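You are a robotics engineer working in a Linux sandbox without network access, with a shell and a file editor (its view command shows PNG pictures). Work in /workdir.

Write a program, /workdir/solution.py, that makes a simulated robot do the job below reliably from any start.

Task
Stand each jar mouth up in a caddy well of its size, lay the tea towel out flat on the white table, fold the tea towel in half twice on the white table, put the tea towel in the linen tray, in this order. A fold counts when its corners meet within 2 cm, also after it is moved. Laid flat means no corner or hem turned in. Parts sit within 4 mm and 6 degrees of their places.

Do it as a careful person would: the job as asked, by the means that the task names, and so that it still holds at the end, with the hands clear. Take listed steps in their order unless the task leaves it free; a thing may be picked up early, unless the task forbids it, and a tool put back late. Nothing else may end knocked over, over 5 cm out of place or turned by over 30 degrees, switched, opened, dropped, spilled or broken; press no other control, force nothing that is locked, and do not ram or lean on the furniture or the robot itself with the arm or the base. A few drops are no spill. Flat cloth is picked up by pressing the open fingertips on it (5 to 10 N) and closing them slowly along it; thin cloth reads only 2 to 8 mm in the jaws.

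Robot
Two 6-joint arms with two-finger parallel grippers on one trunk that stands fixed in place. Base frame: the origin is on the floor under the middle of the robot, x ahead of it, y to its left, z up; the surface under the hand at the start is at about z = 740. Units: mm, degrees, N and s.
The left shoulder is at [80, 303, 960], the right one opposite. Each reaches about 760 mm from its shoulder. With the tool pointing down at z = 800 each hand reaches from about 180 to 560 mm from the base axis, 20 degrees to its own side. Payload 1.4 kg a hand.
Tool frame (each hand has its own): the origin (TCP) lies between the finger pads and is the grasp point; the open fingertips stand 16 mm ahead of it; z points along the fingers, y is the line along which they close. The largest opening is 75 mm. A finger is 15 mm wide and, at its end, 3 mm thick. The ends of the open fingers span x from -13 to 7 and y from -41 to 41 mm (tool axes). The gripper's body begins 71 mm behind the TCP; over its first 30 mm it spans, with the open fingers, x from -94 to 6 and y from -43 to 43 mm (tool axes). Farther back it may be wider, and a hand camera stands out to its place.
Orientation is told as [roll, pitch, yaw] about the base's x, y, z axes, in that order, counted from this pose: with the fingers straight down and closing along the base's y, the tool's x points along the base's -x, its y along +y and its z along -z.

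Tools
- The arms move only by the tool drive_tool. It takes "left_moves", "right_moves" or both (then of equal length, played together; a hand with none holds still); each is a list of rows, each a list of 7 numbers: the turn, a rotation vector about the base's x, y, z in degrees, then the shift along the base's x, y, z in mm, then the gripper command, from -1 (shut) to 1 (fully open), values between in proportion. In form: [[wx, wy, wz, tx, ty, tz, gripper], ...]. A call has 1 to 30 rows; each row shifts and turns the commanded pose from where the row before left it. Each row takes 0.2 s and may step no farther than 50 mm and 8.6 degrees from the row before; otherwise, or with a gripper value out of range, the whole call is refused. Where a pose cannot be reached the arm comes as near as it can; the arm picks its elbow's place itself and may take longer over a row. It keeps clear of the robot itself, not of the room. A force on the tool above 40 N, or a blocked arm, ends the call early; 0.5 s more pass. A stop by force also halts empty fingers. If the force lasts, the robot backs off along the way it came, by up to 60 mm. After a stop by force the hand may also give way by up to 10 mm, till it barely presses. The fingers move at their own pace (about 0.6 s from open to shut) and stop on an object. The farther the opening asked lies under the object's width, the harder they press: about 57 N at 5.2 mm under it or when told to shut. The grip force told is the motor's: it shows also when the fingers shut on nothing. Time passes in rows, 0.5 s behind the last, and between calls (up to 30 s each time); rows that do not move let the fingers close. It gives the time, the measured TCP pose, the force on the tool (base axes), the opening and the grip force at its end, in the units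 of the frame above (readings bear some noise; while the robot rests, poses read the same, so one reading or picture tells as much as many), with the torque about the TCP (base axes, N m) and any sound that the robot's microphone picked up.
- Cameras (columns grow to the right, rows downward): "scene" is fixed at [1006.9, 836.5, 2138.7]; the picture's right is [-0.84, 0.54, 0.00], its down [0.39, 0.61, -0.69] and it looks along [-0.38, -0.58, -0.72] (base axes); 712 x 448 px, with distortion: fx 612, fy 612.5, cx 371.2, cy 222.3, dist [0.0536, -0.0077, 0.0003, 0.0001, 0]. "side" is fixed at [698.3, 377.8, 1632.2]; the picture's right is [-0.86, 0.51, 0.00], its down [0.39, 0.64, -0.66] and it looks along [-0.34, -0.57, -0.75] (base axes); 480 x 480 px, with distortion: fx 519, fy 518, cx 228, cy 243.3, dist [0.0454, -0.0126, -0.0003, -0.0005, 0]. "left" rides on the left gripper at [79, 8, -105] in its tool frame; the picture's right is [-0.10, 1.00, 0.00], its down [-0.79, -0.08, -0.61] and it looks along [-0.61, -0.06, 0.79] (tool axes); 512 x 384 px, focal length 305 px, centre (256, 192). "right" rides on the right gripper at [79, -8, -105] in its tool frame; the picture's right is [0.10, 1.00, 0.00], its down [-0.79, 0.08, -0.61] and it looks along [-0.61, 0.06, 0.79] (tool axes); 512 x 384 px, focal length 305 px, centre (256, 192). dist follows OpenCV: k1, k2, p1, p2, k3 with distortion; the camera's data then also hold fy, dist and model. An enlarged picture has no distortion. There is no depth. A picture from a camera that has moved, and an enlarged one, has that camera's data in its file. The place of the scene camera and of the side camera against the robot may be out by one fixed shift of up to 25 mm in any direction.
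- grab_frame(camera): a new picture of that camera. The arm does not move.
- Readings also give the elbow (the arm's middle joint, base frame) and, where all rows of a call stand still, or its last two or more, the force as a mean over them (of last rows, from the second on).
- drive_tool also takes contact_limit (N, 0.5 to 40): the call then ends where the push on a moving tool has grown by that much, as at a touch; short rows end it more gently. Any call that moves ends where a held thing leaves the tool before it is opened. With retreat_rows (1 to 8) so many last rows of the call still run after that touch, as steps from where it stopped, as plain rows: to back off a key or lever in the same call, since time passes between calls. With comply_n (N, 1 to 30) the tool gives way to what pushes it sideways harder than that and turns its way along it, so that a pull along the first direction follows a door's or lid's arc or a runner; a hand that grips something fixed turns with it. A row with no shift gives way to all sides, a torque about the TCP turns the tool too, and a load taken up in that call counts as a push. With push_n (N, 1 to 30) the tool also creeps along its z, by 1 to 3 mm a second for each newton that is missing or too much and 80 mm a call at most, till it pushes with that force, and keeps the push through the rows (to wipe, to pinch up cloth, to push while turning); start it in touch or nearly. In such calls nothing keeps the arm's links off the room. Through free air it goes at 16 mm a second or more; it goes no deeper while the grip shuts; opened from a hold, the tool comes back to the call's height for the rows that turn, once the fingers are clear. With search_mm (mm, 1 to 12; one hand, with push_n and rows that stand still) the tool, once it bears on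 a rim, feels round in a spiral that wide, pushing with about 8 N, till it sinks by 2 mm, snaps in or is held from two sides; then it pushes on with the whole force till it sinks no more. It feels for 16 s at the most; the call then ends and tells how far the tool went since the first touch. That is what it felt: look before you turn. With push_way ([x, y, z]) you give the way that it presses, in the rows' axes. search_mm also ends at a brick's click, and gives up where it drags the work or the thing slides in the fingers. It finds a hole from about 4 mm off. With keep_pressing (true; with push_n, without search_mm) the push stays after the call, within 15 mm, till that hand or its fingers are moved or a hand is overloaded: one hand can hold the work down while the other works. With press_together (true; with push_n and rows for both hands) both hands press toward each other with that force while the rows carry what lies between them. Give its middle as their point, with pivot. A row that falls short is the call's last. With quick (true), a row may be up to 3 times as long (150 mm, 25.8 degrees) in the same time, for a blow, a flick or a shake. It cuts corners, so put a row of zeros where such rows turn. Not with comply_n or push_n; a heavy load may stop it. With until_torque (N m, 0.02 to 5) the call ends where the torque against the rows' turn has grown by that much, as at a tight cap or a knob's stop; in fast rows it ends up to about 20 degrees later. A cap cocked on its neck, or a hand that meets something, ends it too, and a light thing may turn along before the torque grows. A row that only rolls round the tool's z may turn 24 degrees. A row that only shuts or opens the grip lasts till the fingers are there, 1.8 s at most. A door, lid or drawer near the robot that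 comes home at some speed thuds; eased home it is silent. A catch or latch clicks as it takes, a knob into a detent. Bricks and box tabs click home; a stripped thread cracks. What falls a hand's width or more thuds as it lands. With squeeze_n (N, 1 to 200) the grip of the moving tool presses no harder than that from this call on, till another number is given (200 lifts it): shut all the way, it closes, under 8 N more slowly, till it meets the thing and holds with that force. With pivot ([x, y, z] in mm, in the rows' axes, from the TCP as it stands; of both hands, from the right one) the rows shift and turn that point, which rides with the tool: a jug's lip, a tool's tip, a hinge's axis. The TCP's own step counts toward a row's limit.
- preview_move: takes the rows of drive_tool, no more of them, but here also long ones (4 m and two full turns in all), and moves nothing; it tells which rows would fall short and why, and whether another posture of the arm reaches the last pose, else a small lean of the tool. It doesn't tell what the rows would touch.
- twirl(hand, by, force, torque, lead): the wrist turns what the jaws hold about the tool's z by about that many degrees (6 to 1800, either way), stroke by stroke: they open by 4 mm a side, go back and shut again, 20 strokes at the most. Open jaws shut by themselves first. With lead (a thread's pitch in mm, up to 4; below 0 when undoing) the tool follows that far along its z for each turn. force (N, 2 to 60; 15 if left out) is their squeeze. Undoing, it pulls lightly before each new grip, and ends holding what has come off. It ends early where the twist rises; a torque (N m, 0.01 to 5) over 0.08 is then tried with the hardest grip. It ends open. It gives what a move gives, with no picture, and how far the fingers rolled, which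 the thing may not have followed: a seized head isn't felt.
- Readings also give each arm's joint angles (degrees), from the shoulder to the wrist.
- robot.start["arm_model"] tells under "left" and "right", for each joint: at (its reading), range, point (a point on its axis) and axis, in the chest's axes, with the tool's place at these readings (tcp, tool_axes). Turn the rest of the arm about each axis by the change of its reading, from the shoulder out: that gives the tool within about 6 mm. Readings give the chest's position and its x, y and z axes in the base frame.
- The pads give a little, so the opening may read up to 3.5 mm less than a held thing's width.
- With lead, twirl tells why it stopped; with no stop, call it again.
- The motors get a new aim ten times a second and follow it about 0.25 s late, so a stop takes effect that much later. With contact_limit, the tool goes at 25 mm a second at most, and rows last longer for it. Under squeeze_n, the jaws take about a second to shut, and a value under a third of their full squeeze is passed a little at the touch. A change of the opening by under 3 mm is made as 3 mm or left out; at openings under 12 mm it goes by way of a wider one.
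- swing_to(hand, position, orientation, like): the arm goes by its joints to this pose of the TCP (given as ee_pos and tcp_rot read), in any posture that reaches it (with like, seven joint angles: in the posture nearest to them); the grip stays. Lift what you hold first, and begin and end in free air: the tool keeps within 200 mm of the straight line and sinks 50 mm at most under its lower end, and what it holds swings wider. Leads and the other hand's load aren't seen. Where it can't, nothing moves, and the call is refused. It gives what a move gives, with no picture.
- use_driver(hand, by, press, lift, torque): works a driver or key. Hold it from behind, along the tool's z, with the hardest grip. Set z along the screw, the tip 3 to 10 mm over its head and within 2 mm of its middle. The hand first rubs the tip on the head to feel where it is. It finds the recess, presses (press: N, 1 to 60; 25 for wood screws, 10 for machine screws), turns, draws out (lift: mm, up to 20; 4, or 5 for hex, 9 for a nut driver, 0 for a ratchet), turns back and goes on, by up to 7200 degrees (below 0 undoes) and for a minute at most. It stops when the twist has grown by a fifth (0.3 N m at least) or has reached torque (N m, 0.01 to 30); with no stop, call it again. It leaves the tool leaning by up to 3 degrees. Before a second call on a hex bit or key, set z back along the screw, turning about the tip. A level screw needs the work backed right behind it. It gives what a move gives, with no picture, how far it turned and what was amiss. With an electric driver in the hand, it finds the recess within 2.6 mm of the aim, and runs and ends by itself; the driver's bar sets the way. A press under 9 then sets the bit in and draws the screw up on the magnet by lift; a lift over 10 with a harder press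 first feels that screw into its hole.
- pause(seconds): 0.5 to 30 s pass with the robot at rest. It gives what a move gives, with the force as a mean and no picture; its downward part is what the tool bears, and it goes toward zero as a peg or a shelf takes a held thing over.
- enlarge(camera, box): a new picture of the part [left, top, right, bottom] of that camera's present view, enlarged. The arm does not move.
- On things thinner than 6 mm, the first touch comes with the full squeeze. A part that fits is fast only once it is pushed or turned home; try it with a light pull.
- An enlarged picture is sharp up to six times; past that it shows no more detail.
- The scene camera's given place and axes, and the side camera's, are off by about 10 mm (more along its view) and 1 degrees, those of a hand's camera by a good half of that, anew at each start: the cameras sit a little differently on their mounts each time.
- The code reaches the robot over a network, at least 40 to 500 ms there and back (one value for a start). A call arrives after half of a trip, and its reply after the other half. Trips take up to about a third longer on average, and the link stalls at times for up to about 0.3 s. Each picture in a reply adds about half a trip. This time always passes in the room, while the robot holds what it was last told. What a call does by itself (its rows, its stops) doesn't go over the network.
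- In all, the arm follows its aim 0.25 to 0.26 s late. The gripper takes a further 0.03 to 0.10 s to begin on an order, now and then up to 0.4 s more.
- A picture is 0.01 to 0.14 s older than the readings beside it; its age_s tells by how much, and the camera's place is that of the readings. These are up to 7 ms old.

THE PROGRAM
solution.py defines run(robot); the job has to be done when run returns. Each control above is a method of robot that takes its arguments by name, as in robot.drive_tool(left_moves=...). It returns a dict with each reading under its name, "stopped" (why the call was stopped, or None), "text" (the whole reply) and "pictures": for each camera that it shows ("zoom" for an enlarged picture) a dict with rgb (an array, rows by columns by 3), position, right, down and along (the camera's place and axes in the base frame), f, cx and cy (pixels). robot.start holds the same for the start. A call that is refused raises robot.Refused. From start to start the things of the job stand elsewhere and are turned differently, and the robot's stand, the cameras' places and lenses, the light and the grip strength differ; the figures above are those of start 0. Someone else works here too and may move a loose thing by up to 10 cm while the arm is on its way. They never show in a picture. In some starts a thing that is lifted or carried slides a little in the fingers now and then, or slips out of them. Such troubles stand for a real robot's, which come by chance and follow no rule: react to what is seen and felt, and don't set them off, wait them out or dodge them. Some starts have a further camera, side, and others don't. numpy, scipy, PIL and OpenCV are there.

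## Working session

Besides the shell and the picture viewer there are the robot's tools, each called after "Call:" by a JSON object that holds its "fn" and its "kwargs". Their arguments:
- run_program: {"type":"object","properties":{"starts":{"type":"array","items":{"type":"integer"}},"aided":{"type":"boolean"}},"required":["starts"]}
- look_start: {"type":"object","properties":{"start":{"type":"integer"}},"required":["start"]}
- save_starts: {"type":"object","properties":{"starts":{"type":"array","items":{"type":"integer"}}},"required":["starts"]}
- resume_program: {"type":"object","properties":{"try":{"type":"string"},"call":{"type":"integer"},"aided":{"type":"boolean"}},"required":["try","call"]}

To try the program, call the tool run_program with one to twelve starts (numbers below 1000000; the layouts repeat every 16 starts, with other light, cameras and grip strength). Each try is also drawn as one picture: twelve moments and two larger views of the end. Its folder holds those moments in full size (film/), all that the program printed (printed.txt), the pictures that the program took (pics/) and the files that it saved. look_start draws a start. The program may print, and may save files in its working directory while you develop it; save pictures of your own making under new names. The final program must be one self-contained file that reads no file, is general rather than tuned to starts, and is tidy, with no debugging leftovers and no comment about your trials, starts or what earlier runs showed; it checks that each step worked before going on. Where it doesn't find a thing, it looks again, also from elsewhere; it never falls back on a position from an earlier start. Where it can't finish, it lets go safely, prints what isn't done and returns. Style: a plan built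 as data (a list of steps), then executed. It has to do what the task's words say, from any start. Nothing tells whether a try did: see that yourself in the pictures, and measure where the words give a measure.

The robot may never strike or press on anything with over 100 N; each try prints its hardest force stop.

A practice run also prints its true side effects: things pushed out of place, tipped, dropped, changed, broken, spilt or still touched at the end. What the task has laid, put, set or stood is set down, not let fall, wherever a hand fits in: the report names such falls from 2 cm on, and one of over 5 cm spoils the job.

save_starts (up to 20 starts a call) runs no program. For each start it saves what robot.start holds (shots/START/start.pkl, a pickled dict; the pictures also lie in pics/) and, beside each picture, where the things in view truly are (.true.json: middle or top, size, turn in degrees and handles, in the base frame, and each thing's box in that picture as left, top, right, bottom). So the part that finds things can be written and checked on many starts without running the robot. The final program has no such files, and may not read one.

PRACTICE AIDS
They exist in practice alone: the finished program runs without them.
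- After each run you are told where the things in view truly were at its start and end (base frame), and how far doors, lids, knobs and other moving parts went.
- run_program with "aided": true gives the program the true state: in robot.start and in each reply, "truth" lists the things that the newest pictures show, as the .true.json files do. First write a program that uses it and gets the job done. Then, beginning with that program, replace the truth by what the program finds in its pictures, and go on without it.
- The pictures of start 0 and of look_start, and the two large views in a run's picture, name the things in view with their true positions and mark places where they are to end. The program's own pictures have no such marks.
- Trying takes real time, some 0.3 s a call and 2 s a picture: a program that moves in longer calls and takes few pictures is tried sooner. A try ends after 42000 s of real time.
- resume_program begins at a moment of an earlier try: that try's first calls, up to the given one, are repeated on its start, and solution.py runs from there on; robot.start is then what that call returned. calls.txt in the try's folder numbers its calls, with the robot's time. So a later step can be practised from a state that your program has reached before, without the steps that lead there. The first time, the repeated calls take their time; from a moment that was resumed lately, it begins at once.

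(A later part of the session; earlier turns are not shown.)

```bash
cd /workdir; cat dev/x_r.py | head -20; cat dev/r2.sh; cat > /tmp/e.py <<'EOF'
import sys; sys.path.insert(0,'/workdir/dev')
s=open('/workdir/dev/kit6.py').read()
open('/workdir/dev/kit6.py','w').write(s)
EOF
cat build.py; grep -n "def experiment" dev/kit6.py dev/x_r.py dev/kit3.py
```

```text
def experiment(robot):
    global TOWING_PINCH
    st=take_over(robot,'/workdir/runs/076_start34/t343.pk'); watch_work(st,True); lenient(); globals()['CLOSE_UPS']=False
    tw=see_towel(st,st.room.towel); order=[3,2,1,0]; C=lambda: towel_truth(st,SPY)[order]
    n=variant()
    TOWING_PINCH=[replace(TOWING_PINCH,cant=10*DEG),replace(TOWING_PINCH,opening=42,lead=21,depth=24,cant=14*DEG,force=6),replace(TOWING_PINCH,opening=72,lead=0,depth=0,cant=0*DEG,force=12)][n]
    ob=Oblong(tw.corners,np.array([0,-1.,0]),UP)
    opts=towings(st,ob)
    if n==2:
        for o in opts: p=o.pulls[0]; p.track[:,:2]-=(16*heading(p.outward))[:,:2]; p.outward=p.outward+np.pi/2
    h=best_haul(st,opts); h.run(tw)
    film(st,surroundings(st.room.tray.middle,140),['side'],'end'); film(st,surroundings(C().mean(0),60),['scene','side'],'end')
    say('STACK',gaps(C()))
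#!/bin/bash
cd /workdir; date; L=$(ls -d runs/*/ | tail -${1:-2}); for d in $L; do echo $d; cat $d/out.txt | dev/c.sh | grep -v "see_towel\|END" | cut -d' ' -f3- | cut -c1-250; done
python3 - $L <<'G'
import sys,cv2,numpy as np
ims=[cv2.imread(d+'film1.png') for d in sys.argv[1:]]; cv2.imwrite('/workdir/view/a.png',np.vstack([i for i in ims if i is not None]))
G
import glob,sys
s=''.join(open(f).read() for f in sorted(glob.glob('/workdir/src/*.py'))).rstrip()+'\n'
open('/workdir/dev/sol.py','w').write(s)
if len(sys.argv)>1:
    s+='\n\n'+''.join(open('/workdir/dev/'+f+'.py').read() for f in ('harness','jr','kit3','kit6'))+open('/workdir/dev/'+sys.argv[1]).read()
open('/workdir/solution.py','w').write(s)
compile(s,'solution.py','exec'); print(len(s.split('\n')),'lines')
dev/x_r.py:1:def experiment(robot):
```

```bash
cd /workdir
cat > dev/x_r.py <<'EOF'
def experiment(robot):
    global TOWING_PINCH
    st=take_over(robot,'/workdir/runs/076_start34/t343.pk'); watch_work(st,True); lenient(); globals()['CLOSE_UPS']=False
    tw=see_towel(st,st.room.towel); order=[3,2,1,0]; C=lambda: towel_truth(st,SPY)[order]
    n=variant(); front=np.array([1.,0,0])
    def stack(t,ob):
        _,ax,_=ob.frame; c=C(); say('STACK',t,gaps(c),((c-c[0])@ax).round().astype(int).tolist())
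    for k in range(2):
        ob=Oblong(tw.corners,front,UP); stack('before',ob); m,ax,half=ob.frame
        if towing_cost(st,lambda p:m+at_height(p,0.)@ax.T)<1.5: break
        pl=list(best_places(st.room,rectangle_outline(half,0,40,None,0).points,bearing(ax[:,0]),lambda placed:4*towing_cost(st,placed)+reach_cost(st.room,st.arms[1],placed([(0,0),(60,0)])).sum(-1),3))
        h=best_haul(st,slides(st,ob,pl,1)); h.run(tw); front=turn_about(2,h.turn)@front
        tw=see_towel(st,surroundings(h.pulls[h.arms[0]].track[-1],90)[:,:2])
    ob=Oblong(tw.corners,front,UP); stack('slid',ob)
    TOWING_PINCH=[replace(TOWING_PINCH,opening=66,lead=33,depth=42,cant=5*DEG,force=10,bulk=1),replace(TOWING_PINCH,opening=54,lead=27,depth=28,cant=6*DEG,force=8,bulk=1)][n]
    h=best_haul(st,towings(st,ob)); arm=h.arms[0]; around=lambda:surroundings(arm.tip,90)
    h.approach(tw); h.press([arm],TOWING_PINCH.force); film(st,around(),['side'],'down'); h.gather([arm],TOWING_PINCH); film(st,around(),['side',arm.name+'!'],'shut'); stack('shut',ob); say(grips(h))
    h.lift([arm],10); h.advance(2*SUBSTEPS,5*SUBSTEPS); film(st,around(),['side'],'mid'); stack('mid',ob); h.advance(5*SUBSTEPS,-2*SUBSTEPS-1); film(st,around(),['side'],'there'); stack('there',ob); say(grips(h))
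    h.release([arm],30); st.park(arm)
    film(st,surroundings(st.room.tray.middle,140),['side','scene'],'end'); film(st,surroundings(C().mean(0),60),['scene','side'],'end')
    stack('end',ob)
EOF
python3 build.py x_r.py; echo 0 > /tmp/variant
```

```text
3312 lines
```

Call:
{"fn": "resume_program", "kwargs": {"try": "076_start34", "call": 343, "aided": true}}

```text
start 34: the program ran to its end; ended at 787 s after 65 calls; force stops 0; side effects: none; picture: runs/082_start34/film.png
truly, at the start (base frame, mm): jar caddy middle [389.0, 342.0, 757.0], turned 92.0 degrees; small washed jar middle [615.0, 170.0, 773.0], turned -111.0 degrees; small washed jar middle [284.0, 156.0, 773.0], turned 18.0 degrees; large washed jar middle [715.0, 222.0, 787.0], turned -6.0 degrees; large washed jar middle [373.0, 167.0, 787.0], turned 144.0 degrees; tea towel middle [504.0, -32.0, 761.0], its own corners [[509.0, 8.0, 741.0], [428.0, -138.0, 760.0], [465.0, -55.0, 798.0], [590.0, 75.0, 741.0]], 24% lying open; white table top [492.0, -35.0, 740.0], turned 90.0 degrees; tray top [392.0, -355.0, 744.0], turned -90.0 degrees; linen tray middle [392.0, -355.0, 752.0], turned -90.0 degrees
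truly, at the end (base frame, mm): jar caddy middle [386.0, 343.0, 757.0], turned 93.0 degrees; small washed jar middle [495.0, 348.0, 783.0], turned -92.0 degrees; small washed jar middle [434.0, 346.0, 783.0], turned 92.0 degrees; large washed jar middle [364.0, 342.0, 797.0], turned 41.0 degrees; large washed jar middle [285.0, 339.0, 797.0], turned 168.0 degrees; tea towel middle [372.0, -347.0, 755.0], its own corners [[291.0, -279.0, 754.0], [274.0, -301.0, 745.0], [283.0, -270.0, 745.0], [300.0, -251.0, 757.0]], 24% lying open; white table top [492.0, -35.0, 740.0], turned 90.0 degrees; tray top [392.0, -355.0, 744.0], turned -90.0 degrees; linen tray middle [392.0, -355.0, 752.0], turned -90.0 degrees
```

Call:
{"fn": "resume_program", "kwargs": {"try": "076_start34", "call": 343, "aided": true}}

```text
start 34: the program ran to its end; ended at 777 s after 61 calls; force stops 0; side effects: none; picture: runs/083_start34/film.png
truly, at the start (base frame, mm): jar caddy middle [389.0, 342.0, 757.0], turned 92.0 degrees; small washed jar middle [615.0, 170.0, 773.0], turned -111.0 degrees; small washed jar middle [284.0, 156.0, 773.0], turned 18.0 degrees; large washed jar middle [715.0, 222.0, 787.0], turned -6.0 degrees; large washed jar middle [373.0, 167.0, 787.0], turned 144.0 degrees; tea towel middle [504.0, -32.0, 761.0], its own corners [[509.0, 8.0, 741.0], [428.0, -138.0, 760.0], [465.0, -55.0, 798.0], [590.0, 75.0, 741.0]], 24% lying open; white table top [492.0, -35.0, 740.0], turned 90.0 degrees; tray top [392.0, -355.0, 744.0], turned -90.0 degrees; linen tray middle [392.0, -355.0, 752.0], turned -90.0 degrees
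truly, at the end (base frame, mm): jar caddy middle [386.0, 343.0, 757.0], turned 93.0 degrees; small washed jar middle [495.0, 348.0, 783.0], turned -92.0 degrees; small washed jar middle [434.0, 346.0, 783.0], turned 92.0 degrees; large washed jar middle [364.0, 342.0, 797.0], turned 41.0 degrees; large washed jar middle [285.0, 339.0, 797.0], turned 168.0 degrees; tea towel middle [380.0, -327.0, 757.0], its own corners [[312.0, -280.0, 763.0], [294.0, -284.0, 745.0], [428.0, -181.0, 741.0], [436.0, -184.0, 741.0]], 26% lying open; white table top [492.0, -35.0, 740.0], turned 90.0 degrees; tray top [392.0, -355.0, 744.0], turned -90.0 degrees; linen tray middle [392.0, -355.0, 752.0], turned -90.0 degrees
```

```bash
cd /workdir; dev/r2.sh 2
```

```text
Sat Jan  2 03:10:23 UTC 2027
runs/082_start34/
VARIANT 0
STACK before [12 39 14 20 28 23] [[0 0 0] [-12 -1 1] [-21 -18 2] [8 6 10]]
HAUL Slide WIDE_TOUCH c3.7 gap999 turn-80 l [503 16]>[393 -73]
done [[453 65 11] [417 68 3] [436 75 2] [445 66 1]] [37 13 13 20 22 28] local [[10 -11 7] [-13 12 -1] [2 5 -2] [1 -5 -3]]
STACK before [13 37 13 20 28 22] [[0 0 0] [-13 0 1] [-21 -19 2] [7 4 10]]
HAUL Slide WIDE_TOUCH c0.9 gap999 turn-52 r [425 -50]>[393 -73]
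done [[461 56 11] [425 66 3] [446 71 2] [453 62 1]] [38 11 14 21 23 29] local [[8 -13 7] [-11 14 -1] [3 4 -2] [1 -5 -3]]
STACK slid [11 38 14 21 29 23] [[0 0 0] [0 -11 1] [19 -21 2] [-3 10 10]]
send TROUBLE something slipped from the fingers
STACK shut [13 38 11 22 30 21] [[0 0 0] [2 -13 1] [22 -20 1] [-4 7 8]]
[r 3.6 20]
STACK mid [14 37 11 33 43 14] [[0 0 0] [13 -4 0] [39 17 0] [5 4 9]]
STACK there [29 29 32 33 60 16] [[0 0 0] [26 7 -11] [53 27 -11] [26 19 -2]]
[r 3.2 16]
STACK end [28 29 30 32 58 15] [[0 0 0] [25 5 -12] [51 25 -12] [24 17 -3]]
runs/083_start34/
VARIANT 1
STACK before [12 39 14 20 28 23] [[0 0 0] [-12 -1 1] [-21 -18 2] [8 6 10]]
HAUL Slide WIDE_TOUCH c3.7 gap999 turn-80 l [503 16]>[393 -73]
done [[441 71 11] [403 70 3] [422 79 2] [431 72 1]] [39 11 14 21 22 28] local [[13 -11 7] [-15 10 -1] [1 5 -2] [2 -4 -3]]
STACK before [11 39 14 21 28 22] [[0 0 0] [-11 0 1] [-21 -19 2] [8 5 10]]
HAUL Slide WIDE_TOUCH c0.9 gap999 turn-60 r [429 -46]>[393 -73]
done [[454 62 11] [417 71 3] [437 76 2] [445 67 1]] [39 12 15 21 24 28] local [[9 -13 7] [-12 13 -1] [2 5 -2] [1 -5 -3]]
STACK slid [12 39 15 21 28 24] [[0 0 0] [0 -12 1] [18 -22 2] [-2 11 10]]
STACK shut [12 37 14 21 28 23] [[0 0 0] [0 -12 1] [18 -22 2] [-1 9 11]]
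[r 7.6 33]
STACK mid [12 24 81 90 96 76] [[0 0 0] [5 -11 0] [95 -17 0] [79 -3 14]]
STACK there [6 26 159 170 174 156] [[0 0 0] [3 -6 -1] [172 -25 3] [157 -15 21]]
[r 2.4 54]
STACK end [9 26 158 169 174 154] [[0 0 0] [4 -8 0] [172 -25 4] [156 -16 22]]
```

View /workdir/view/a.png

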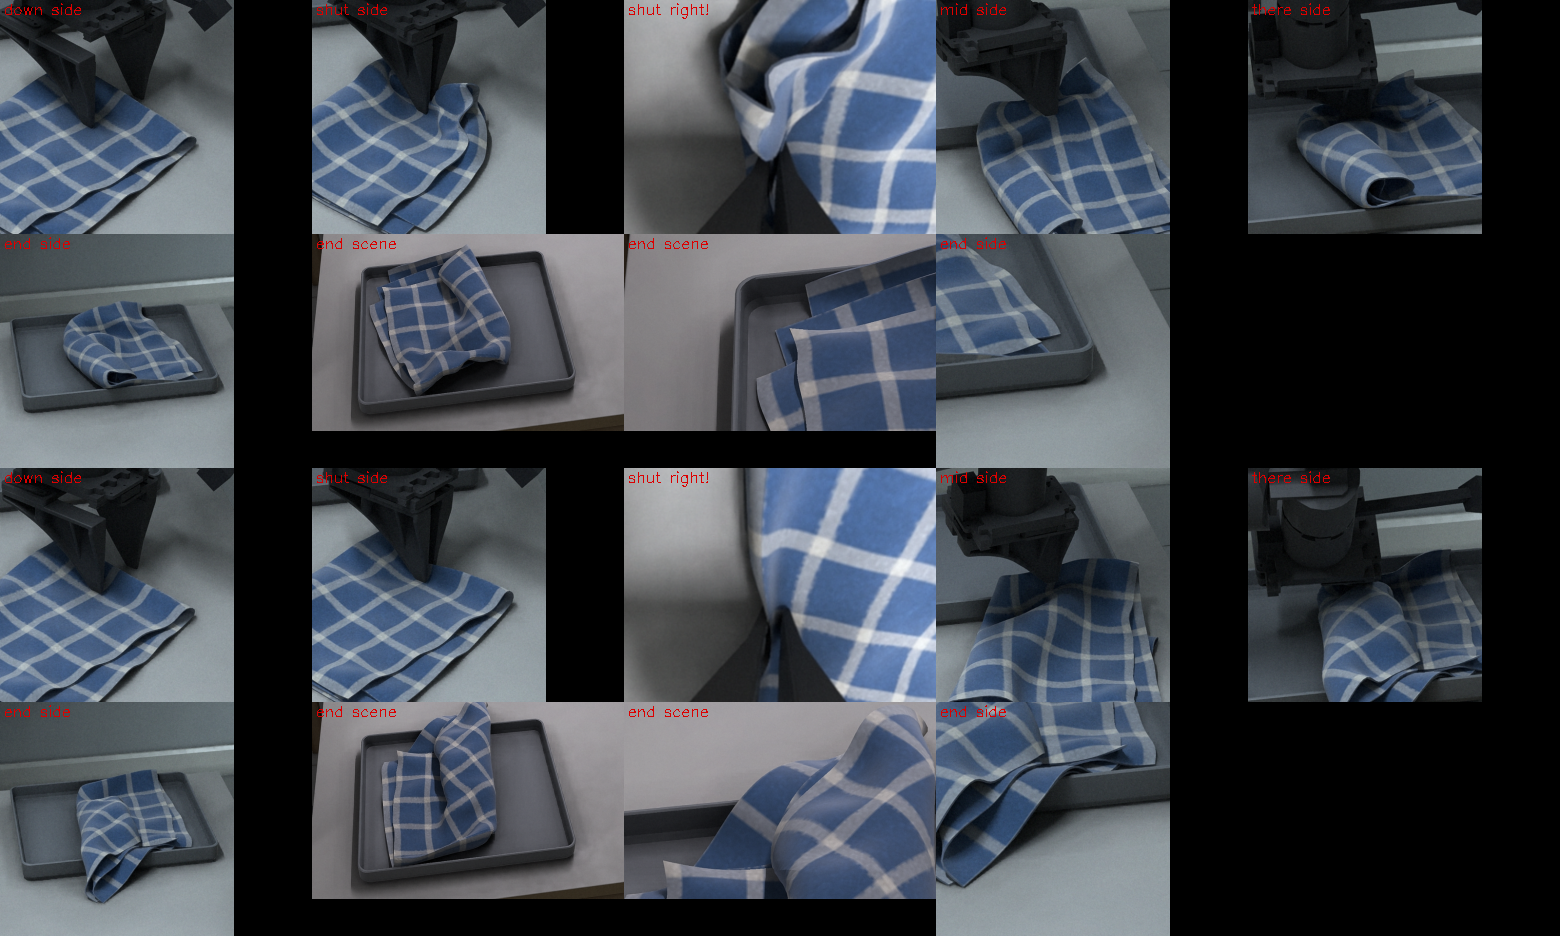

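```bash
cd /workdir
cat > dev/x_r.py <<'EOF'
def experiment(robot):
    global TOWING_PINCH, WIDE_TOUCH, resting_pulls
    st=take_over(robot,'/workdir/runs/076_start34/t343.pk'); watch_work(st,True); lenient(); globals()['CLOSE_UPS']=False
    tw=see_towel(st,st.room.towel); order=[3,2,1,0]; C=lambda: towel_truth(st,SPY)[order]
    n=variant(); front=np.array([1.,0,0])
    WIDE_TOUCH=replace(WIDE_TOUCH,force=[5,8][n%2])
    def resting_pulls(station,middles,turns,half,facing):
        for a in (-np.pi/2,np.pi/2):
            yield from ([Pull(arm,WIDE_TOUCH,middles,facing+a+turns,10*UP,flips=(0.0,))] for arm in station.arms)
    def short(tw,front):
        s=np.roll(tw.corners,-1,0)-tw.corners; w=unit(s-np.roll(s,2,0))[np.argsort(norm(s)+np.roll(norm(s),2))[:2]]; return max(w,key=lambda x:x@front)
    def stack(t,ob):
        _,ax,_=ob.frame; c=C(); say('STACK',t,round(bearing(ax[:,0])/DEG),gaps(c),((c-c[0])@ax).round().astype(int).tolist())
    for k in range(3):
        front=short(tw,front); ob=Oblong(tw.corners,front,UP); stack('before',ob); m,ax,half=ob.frame
        if towing_cost(st,lambda p:m+at_height(p,0.)@ax.T)<1.0: break
        pl=list(best_places(st.room,rectangle_outline(half,0,40,None,0).points,bearing(ax[:,0]),lambda placed:4*towing_cost(st,placed)+reach_cost(st.room,st.arms[1],placed([(0,0),(60,0)])).sum(-1),3))
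        h=best_haul(st,slides(st,ob,pl,1)); h.run(tw); front=turn_about(2,h.turn/2)@front
        tw=see_towel(st,surroundings(h.pulls[h.arms[0]].track[-1],90)[:,:2])
    ob=Oblong(tw.corners,short(tw,front),UP); stack('slid',ob)
    TOWING_PINCH=[replace(TOWING_PINCH,opening=58,lead=29,depth=34,cant=5*DEG,force=10,bulk=1),replace(TOWING_PINCH,opening=46,lead=23,depth=22,cant=8*DEG,force=8,bulk=1)][n]
    h=best_haul(st,towings(st,ob)); arm=h.arms[0]; around=lambda:surroundings(arm.tip,90)
    h.approach(tw); h.press([arm],TOWING_PINCH.force); film(st,around(),['side'],'down'); h.gather([arm],TOWING_PINCH); film(st,around(),['side',arm.name+'!'],'shut'); stack('shut',ob); say(grips(h))
    h.lift([arm],10); h.advance(2*SUBSTEPS,5*SUBSTEPS); film(st,around(),['side'],'mid'); stack('mid',ob); h.advance(5*SUBSTEPS,-2*SUBSTEPS-1); film(st,around(),['side'],'there'); stack('there',ob); say(grips(h))
    h.release([arm],30); st.park(arm)
    film(st,surroundings(st.room.tray.middle,140),['side','scene'],'end'); film(st,surroundings(C().mean(0),60),['scene','side'],'end')
    stack('end',ob)
EOF
python3 build.py x_r.py; echo 0 > /tmp/variant
```

```text
3318 lines
```

Call:
{"fn": "resume_program", "kwargs": {"try": "076_start34", "call": 343, "aided": true}}

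```text
start 34: the program ran to its end; ended at 778 s after 63 calls; force stops 0; side effects: none; picture: runs/084_start34/film.png
truly, at the start (base frame, mm): jar caddy middle [389.0, 342.0, 757.0], turned 92.0 degrees; small washed jar middle [615.0, 170.0, 773.0], turned -111.0 degrees; small washed jar middle [284.0, 156.0, 773.0], turned 18.0 degrees; large washed jar middle [715.0, 222.0, 787.0], turned -6.0 degrees; large washed jar middle [373.0, 167.0, 787.0], turned 144.0 degrees; tea towel middle [504.0, -32.0, 761.0], its own corners [[509.0, 8.0, 741.0], [428.0, -138.0, 760.0], [465.0, -55.0, 798.0], [590.0, 75.0, 741.0]], 24% lying open; white table top [492.0, -35.0, 740.0], turned 90.0 degrees; tray top [392.0, -355.0, 744.0], turned -90.0 degrees; linen tray middle [392.0, -355.0, 752.0], turned -90.0 degrees
truly, at the end (base frame, mm): jar caddy middle [386.0, 343.0, 757.0], turned 93.0 degrees; small washed jar middle [495.0, 348.0, 783.0], turned -92.0 degrees; small washed jar middle [434.0, 346.0, 783.0], turned 92.0 degrees; large washed jar middle [364.0, 342.0, 797.0], turned 41.0 degrees; large washed jar middle [285.0, 339.0, 797.0], turned 168.0 degrees; tea towel middle [387.0, -352.0, 749.0], its own corners [[491.0, -299.0, 751.0], [463.0, -267.0, 748.0], [481.0, -271.0, 746.0], [480.0, -277.0, 745.0]], 26% lying open; white table top [492.0, -35.0, 740.0], turned 90.0 degrees; tray top [392.0, -355.0, 744.0], turned -90.0 degrees; linen tray middle [392.0, -355.0, 752.0], turned -90.0 degrees
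```

Call:
{"fn": "resume_program", "kwargs": {"try": "076_start34", "call": 343, "aided": true}}

```text
start 34: the program ran to its end; ended at 813 s after 78 calls; force stops 0; side effects: none; picture: runs/085_start34/film.png
truly, at the start (base frame, mm): jar caddy middle [389.0, 342.0, 757.0], turned 92.0 degrees; small washed jar middle [615.0, 170.0, 773.0], turned -111.0 degrees; small washed jar middle [284.0, 156.0, 773.0], turned 18.0 degrees; large washed jar middle [715.0, 222.0, 787.0], turned -6.0 degrees; large washed jar middle [373.0, 167.0, 787.0], turned 144.0 degrees; tea towel middle [504.0, -32.0, 761.0], its own corners [[509.0, 8.0, 741.0], [428.0, -138.0, 760.0], [465.0, -55.0, 798.0], [590.0, 75.0, 741.0]], 24% lying open; white table top [492.0, -35.0, 740.0], turned 90.0 degrees; tray top [392.0, -355.0, 744.0], turned -90.0 degrees; linen tray middle [392.0, -355.0, 752.0], turned -90.0 degrees
truly, at the end (base frame, mm): jar caddy middle [386.0, 343.0, 757.0], turned 93.0 degrees; small washed jar middle [495.0, 348.0, 783.0], turned -92.0 degrees; small washed jar middle [434.0, 346.0, 783.0], turned 92.0 degrees; large washed jar middle [364.0, 342.0, 797.0], turned 41.0 degrees; large washed jar middle [285.0, 339.0, 797.0], turned 168.0 degrees; tea towel middle [409.0, -49.0, 745.0], its own corners [[500.0, 12.0, 743.0], [462.0, 54.0, 744.0], [480.0, 54.0, 742.0], [483.0, 42.0, 741.0]], 28% lying open; white table top [492.0, -35.0, 740.0], turned 90.0 degrees; tray top [392.0, -355.0, 744.0], turned -90.0 degrees; linen tray middle [392.0, -355.0, 752.0], turned -90.0 degrees
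```

```bash
cd /workdir; dev/r2.sh 2
```

```text
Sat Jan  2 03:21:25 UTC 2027
runs/084_start34/
VARIANT 0
STACK before -17 [12 39 14 20 28 23] [[0 0 0] [-12 -1 1] [-21 -18 2] [8 6 10]]
HAUL Slide WIDE_TOUCH c2.6 gap999 turn-80 l [503 16]>[392 -13]
done [[478 95 10] [447 115 3] [467 113 2] [471 101 1]] [38 13 13 20 23 28] local [[4 -13 6] [-6 16 -1] [4 3 -2] [-2 -6 -3]]
STACK before -73 [13 38 13 20 28 23] [[0 0 0] [-13 -1 1] [-20 -19 2] [8 5 9]]
HAUL Slide WIDE_TOUCH c0.9 gap999 turn-24 r [405 5]>[393 -73]
done [[491 25 11] [463 51 3] [483 44 2] [485 32 1]] [38 12 14 20 22 28] local [[3 -13 7] [-3 17 -1] [3 2 -2] [-3 -6 -3]]
STACK before -85 [12 38 14 20 28 22] [[0 0 0] [-12 -1 1] [-20 -20 2] [7 5 10]]
STACK slid -85 [12 38 14 20 28 22] [[0 0 0] [-12 -1 1] [-20 -20 2] [7 5 10]]
send TROUBLE something slipped from the fingers
STACK shut -85 [13 39 13 20 28 23] [[0 0 0] [-13 0 1] [-21 -19 1] [8 6 7]]
[r 3.6 54]
STACK mid -85 [13 41 12 21 29 25] [[0 0 0] [-13 1 1] [-23 -17 2] [11 4 2]]
STACK there -85 [7 42 24 18 20 31] [[0 0 0] [-7 1 1] [-11 -16 3] [23 8 4]]
[r 3.6 54]
STACK end -85 [6 43 25 19 20 30] [[0 0 0] [-6 1 1] [-11 -16 3] [23 9 6]]
runs/085_start34/
VARIANT 1
STACK before -17 [12 39 14 20 28 23] [[0 0 0] [-12 -1 1] [-21 -18 2] [8 6 10]]
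HAUL Slide WIDE_TOUCH c2.6 gap999 turn-80 l [503 16]>[392 -13]
done [[482 93 10] [450 113 3] [471 110 2] [475 99 1]] [38 12 13 21 22 29] local [[5 -13 6] [-7 17 -1] [3 3 -2] [-1 -6 -3]]
STACK before -73 [12 38 13 21 29 22] [[0 0 0] [-12 -1 1] [-21 -20 2] [8 5 9]]
HAUL Slide WIDE_TOUCH c0.9 gap999 turn-24 r [407 1]>[393 -73]
done [[481 48 11] [450 71 3] [470 67 2] [474 56 1]] [39 12 14 20 23 28] local [[4 -14 7] [-6 17 -1] [3 3 -2] [-1 -6 -3]]
STACK before -72 [12 39 14 20 28 23] [[0 0 0] [-12 -1 1] [-21 -19 2] [9 3 10]]
HAUL Slide WIDE_TOUCH c0.9 gap999 turn-25 r [406 -39]>[393 -73]
done [[487 37 11] [454 66 3] [474 62 2] [478 50 1]] [44 12 19 20 29 28] local [[2 -17 7] [-5 18 -1] [4 4 -2] [-2 -5 -3]]
STACK slid -77 [12 44 19 20 28 29] [[0 0 0] [-12 0 1] [-20 -19 2] [15 6 10]]
STACK shut -77 [12 58 36 18 24 48] [[0 0 0] [-12 0 1] [-16 -18 3] [34 11 2]]
[r 0.0 39]
send TROUBLE something slipped from the fingers
STACK mid -77 [12 57 35 18 24 47] [[0 0 0] [-12 0 1] [-16 -18 3] [33 10 2]]
STACK there -77 [12 57 35 18 24 47] [[0 0 0] [-12 0 1] [-16 -18 3] [33 10 2]]
[r 0.0 39]
STACK end -77 [12 57 35 18 24 47] [[0 0 0] [-12 0 1] [-16 -18 3] [33 10 2]]
```

View /workdir/view/a.png

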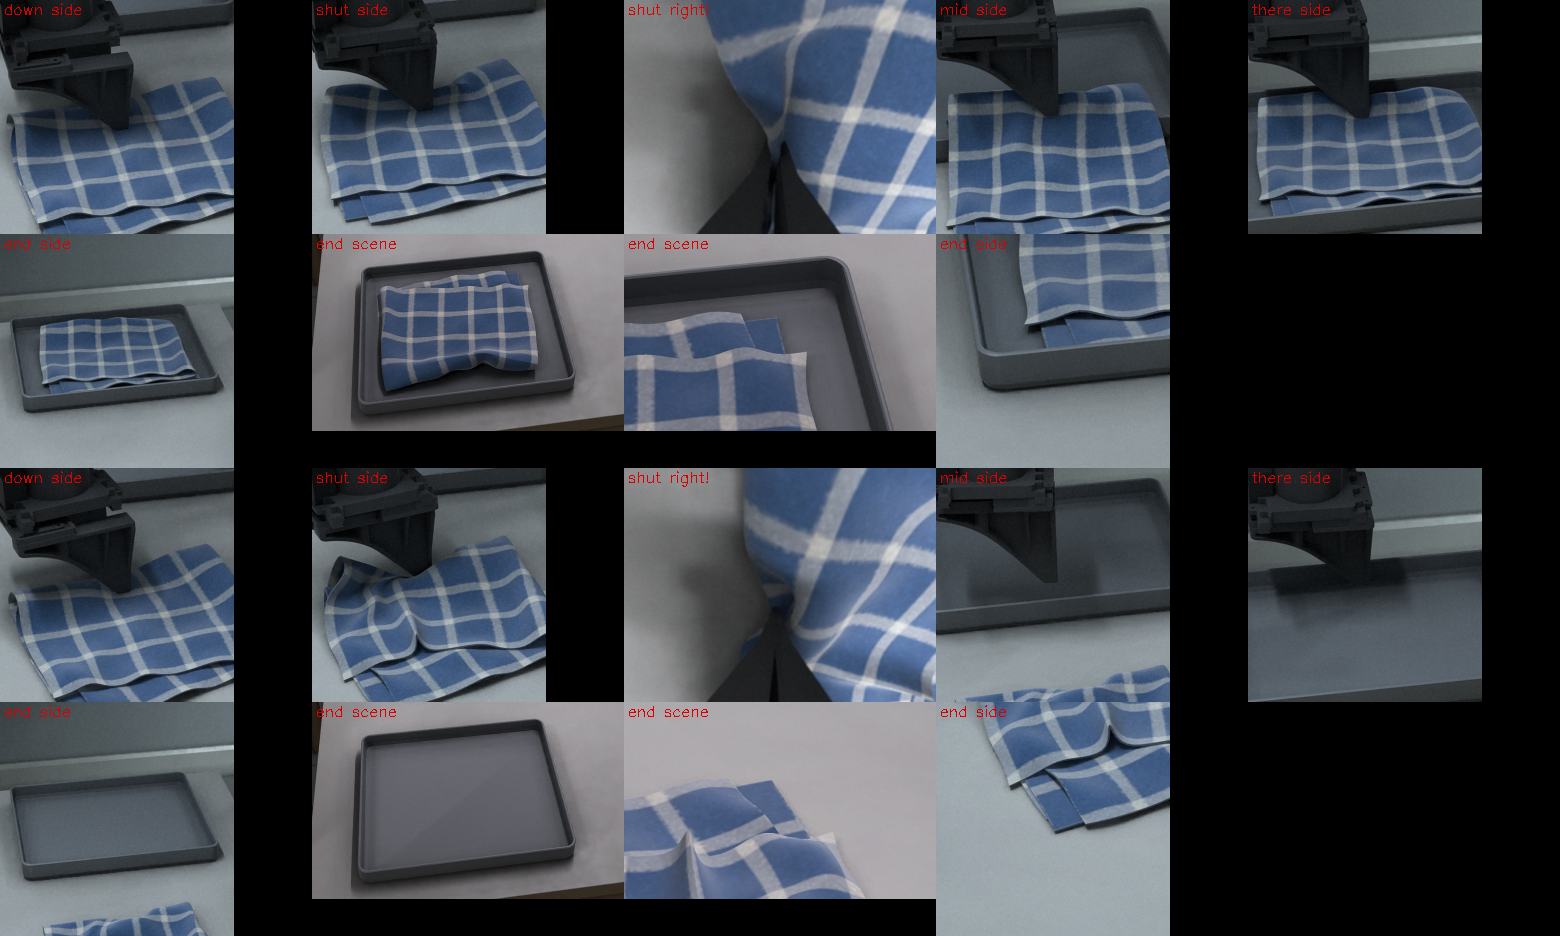

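```bash
cd /workdir; cat dev/lg.py; cat src/30_view.py; sed -n 1,106p src/00_head.py | grep -n "^def \|^class \|^[A-Z_, ]* = \|^import\|^from"
```

```text
import pickle,cv2,numpy as np,glob,sys
sys.path.insert(0,'/workdir/dev')
np.set_printoptions(precision=2,suppress=True,linewidth=200)
def load(run,decode=True):
    out=[]
    with open(f'/workdir/runs/{run}/log.pk','rb') as f:
        while True:
            try: n,k,r=pickle.load(f)
            except EOFError: break
            if decode:
                for p in r['pictures'].values(): p['rgb']=cv2.imdecode(p['rgb'],1)
            out.append((n,k,r))
    return out
def state(run):
    import sol
    S=pickle.load(open(f'/workdir/runs/{run}/state.pk','rb'))
    for vs in S[1:]:
        for v in vs:
            if not hasattr(v,'filled'): v.filled=(v.rgb.max(2)>0).astype(np.uint8) if not v.camera.arm else np.ones(v.rgb.shape[:2],np.uint8)
            v.refresh()
    return S
def to_mine(st,n):
    """rigid map truth->my frame from the caddy"""
    import truth,sol
    c=truth.things(n%16)[0]; T=sol.Landmark.caddy([*c['centre'][:2],np.radians(c['yaw']+90)])
    a=sol.bearing(st.room.caddy.middle)-sol.bearing(T.middle); R=sol.turn_about(2,a); d=st.room.caddy.middle-R@T.middle
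    return lambda p:R@np.array(p,float)+d, a
ALL=[0,1,2,3,4,5,6,8,10,11,13,15]
def logviews(run,st):
    """all pictures of a run as Views under st's calibration"""
    import sol
    out={}
    for i,(n,k,r) in enumerate(load(run)):
        if 'left_ee_pos' in r:
            for a in st.arms:
                old=a.read; a.take(r); a.sense=np.where(abs(a.read-old)>0.002,np.sign(a.read-old),a.sense)
        if n in('grab_frame','enlarge'): out[i]=sol.View(st.cameras[k['camera']],list(r['pictures'].values())[0],st.arms); out[i].truth=r.get('truth')
    return out
# ---------------------------------------------------------------------------------------- pictures

def picture_pose(picture):
    left, _, right = np.linalg.svd(np.array([picture[k] for k in ("right", "down", "along")]).T)
    return np.array(picture["position"], float), left @ right


def sample(image, pixels, outside=np.nan):
    """The image's values at pixel positions, which are given in an array of any shape."""
    shape = pixels.shape[:-1]
    grid = np.clip(pixels, -1e4, 1e4).astype(np.float32).reshape(-1, shape[-1], 2)
    values = cv2.remap(image, grid, None, cv2.INTER_LINEAR, borderValue=(outside,) * 4)
    return values.reshape(shape + image.shape[2:])


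def blur(image, sigma):
    return cv2.GaussianBlur(image.astype(np.float32), (0, 0), sigma)


def disc(radius):
    size = 2 * max(int(round(radius)), 1) + 1
    return cv2.getStructuringElement(cv2.MORPH_ELLIPSE, (size, size))


class Camera:
    """A camera that is fixed in the room or, with `arm`, rides on a hand."""

    def __init__(self, name, picture, arm=None):
        self.name, self.arm = name, arm
        self.given_pose = picture_pose(picture)
        self.focal, self.centre = picture["f"], np.array([picture["cx"], picture["cy"]])
        self.size = np.array(picture["rgb"].shape[1::-1])
        self.error = np.zeros(6)

    def pose(self, read=None, sense=None):
        if self.arm:
            joints = self.arm.joints if read is None else self.arm.to_true(read, sense)
            return self.arm.camera(joints)
        position, axes = self.given_pose
        return position + axes @ self.error[:3], axes @ from_rotvec(self.error[3:])

    def pixels(self, points, pose):
        """Where points show in the whole picture, from one camera pose or from many."""
        position, axes = pose
        local = (points - position[..., None, :]) @ axes
        return self.centre + self.focal * local[..., :2] / np.maximum(local[..., 2:], 1.0)

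    def clear_of_fingers(self, points, pose, margin=15):
        """Which points a hand's camera shows past its own fingers."""
        column, row = np.moveaxis(self.pixels(points, pose), -1, 0)
        beside = abs(column - self.centre[0])
        lowest = 150 + np.where(beside < 55, 120, np.maximum(beside - 110, 0))
        return (beside < self.centre[0] - margin) & (row > margin) & (row < lowest)


class View:
    """An undistorted picture with the pose of its camera and the places of the arms in it."""

    def __init__(self, camera, picture, arms):
        self.camera, self.rgb = camera, np.asarray(picture["rgb"], np.uint8)
        self.focal, self.centre = picture["f"], np.array([picture["cx"], picture["cy"]]) - 0.5
        self.size = np.array(self.rgb.shape[1::-1])
        self.filled = np.ones(self.rgb.shape[:2], np.uint8)
        if picture.get("dist") is not None:
            ideal = np.array([[self.focal, 0, self.centre[0]], [0, self.focal, self.centre[1]], UP])
            lens = ideal.copy()
            lens[1, 1] = picture["fy"]
            self.rgb, self.filled = (cv2.undistort(image, lens, np.array(picture["dist"], float), None, ideal)
                                     for image in (self.rgb, self.filled))
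        self.postures = [(arm, arm.read, arm.sense, arm.width) for arm in arms]
        self.posture = ()
        if camera.arm:
            (position, axes), (place, mount) = picture_pose(picture), CAMERA_MOUNT[camera.name]
            tool = axes @ mount.T
            self.posture = (camera.arm.inverse(position - tool @ place, tool), camera.arm.sense)
        self.refresh()

    def refresh(self):
        """Takes over the latest calibration."""
        self.position, self.axes = self.camera.pose(*self.posture)
        return self

    def depth(self, points):
        return (points - self.position) @ self.axes[:, 2]

    def scale(self, point):
        """Pixels to the mm at a point."""
        return self.focal / max(self.depth(point), 1.0)

    def project(self, points):
        local = (points - self.position) @ self.axes
        return self.centre + self.focal * local[..., :2] / np.maximum(local[..., 2:], 1e-2)

    def shows(self, point):
        return self.depth(point) > 40 and (abs(2 * self.project(point) - self.size) < self.size).all()

    def rays(self, pixels):
        return at_height((np.asarray(pixels, float) - self.centre) / self.focal, 1.0) @ self.axes.T

    def on_plane(self, pixels, z):
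        rays = self.rays(pixels)
        return self.position + rays * (z - self.position[2]) / np.minimum(rays[..., 2:], -1e-3)

    def unhidden(self):
        """1 where the picture shows the room, 0 where the robot may be in the way."""
        rim = heading(np.arange(0, 2 * np.pi, np.pi / 4))[:, :2] @ self.axes[:, :2].T
        slab = np.stack(np.meshgrid(np.linspace(-1, 1, 5), np.linspace(-1, 1, 15)), -1) * TRUNK_HALF
        mast = np.linspace(at_height(MAST_PLACE, TRUNK_TOP), at_height(MAST_PLACE, 1500.0), 8)
        bodies = [np.array([at_height(TRUNK_MIDDLE + slab, z) for z in (TRUNK_BOTTOM, TRUNK_TOP)]),
                  mast[:, None] + MAST_RADIUS * rim]
        for arm, read, sense, width in self.postures:
            centres, radii = arm.balls(arm.to_true(read, sense), width)
            parts = [range(7), range(5, 10), range(10, 17), range(15, 20), range(20, 24)]
            if arm is not self.camera.arm:
                parts += [range(20, 27), range(27, 30), (25, 26, 30, 31), range(31, 37), range(36, 41)]
                bodies.append(np.array([centres[-1], arm.base - 40 * UP])[:, None] + 46 * rim)
            bodies += [centres[part, None] + (radii[part, None, None] + 3) * rim for part in map(list, parts)]
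        mask = cv2.erode(self.filled, disc(2))
        for body in bodies:
            body = body[self.depth(body) > 15]
            if len(body) > 2:
                cv2.fillConvexPoly(mask, cv2.convexHull(self.project(body).astype(np.int32)), 0)
        return mask.astype(np.float32)

    def find_edges(self, image, points, normals, reach):
        """Looks across an outline for the steepest drop in brightness, going outward.

        The outline is level; `normals` point out of it. Returns the pixels found, the outline's
        normals in the picture and the strength of each edge (0 where there is none).
        """
        pixels = self.project(points)
        along = unit(self.project(points + 0.5 * np.cross(normals, UP)) - pixels)
        across = along[:, ::-1] * [-1, 1]
        across *= np.sign(((self.project(points + 0.5 * normals) - pixels) * across).sum(1))[:, None]
        offsets = np.arange(-np.ceil(reach) - 1, np.ceil(reach) + 1.1, 0.5)
        profile = sample(image, pixels[:, None] + offsets[:, None] * across[:, None])
        drop = np.nan_to_num(profile[:, :-2] - profile[:, 2:])
        best = drop[:, 1:-1].argmax(axis=1) + 1
        before, peak, after = (drop[np.arange(len(best)), best + i] for i in (-1, 0, 1))
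        valid = ~np.isnan(profile).any(axis=1) & (peak >= np.maximum(before, after))
        shift = offsets[best + 1] + 0.25 * (before - after) / np.minimum(before - 2 * peak + after, -1e-6)
        return pixels + (shift * valid)[:, None] * across, across, peak * valid * (self.depth(points) > 40)


6:import itertools
7:from collections.abc import Callable
8:from contextlib import suppress
9:from dataclasses import dataclass, replace
10:from functools import cache, cached_property, partial
12:import cv2
13:import numpy as np
14:from scipy.interpolate import CubicHermiteSpline
15:from scipy.linalg import block_diag
16:from scipy.ndimage import gaussian_filter1d, median_filter
17:from scipy.spatial import KDTree
18:from scipy.spatial.transform import Rotation
22:TABLE_Z = 740.0
23:UP = np.array([0.0, 0.0, 1.0])
24:DEG = np.pi / 180
27:class Trouble(Exception):
31:class Slip(Trouble):
37:def norm(v):
41:def unit(v):
46:def at_height(point, z):
52:def heading(angle):
56:def bearing(v):
60:def wrap(angle, period=2 * np.pi):
64:def turn_about(axis, angle):
76:def from_rotvec(v):
80:def to_rotvec(matrix):
84:def left_of(way):
88:def tilted(tilt):
93:def tilt_of(axis):
97:def attitude(yaw, lean):
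102:def outside_prism(beside, above):
```

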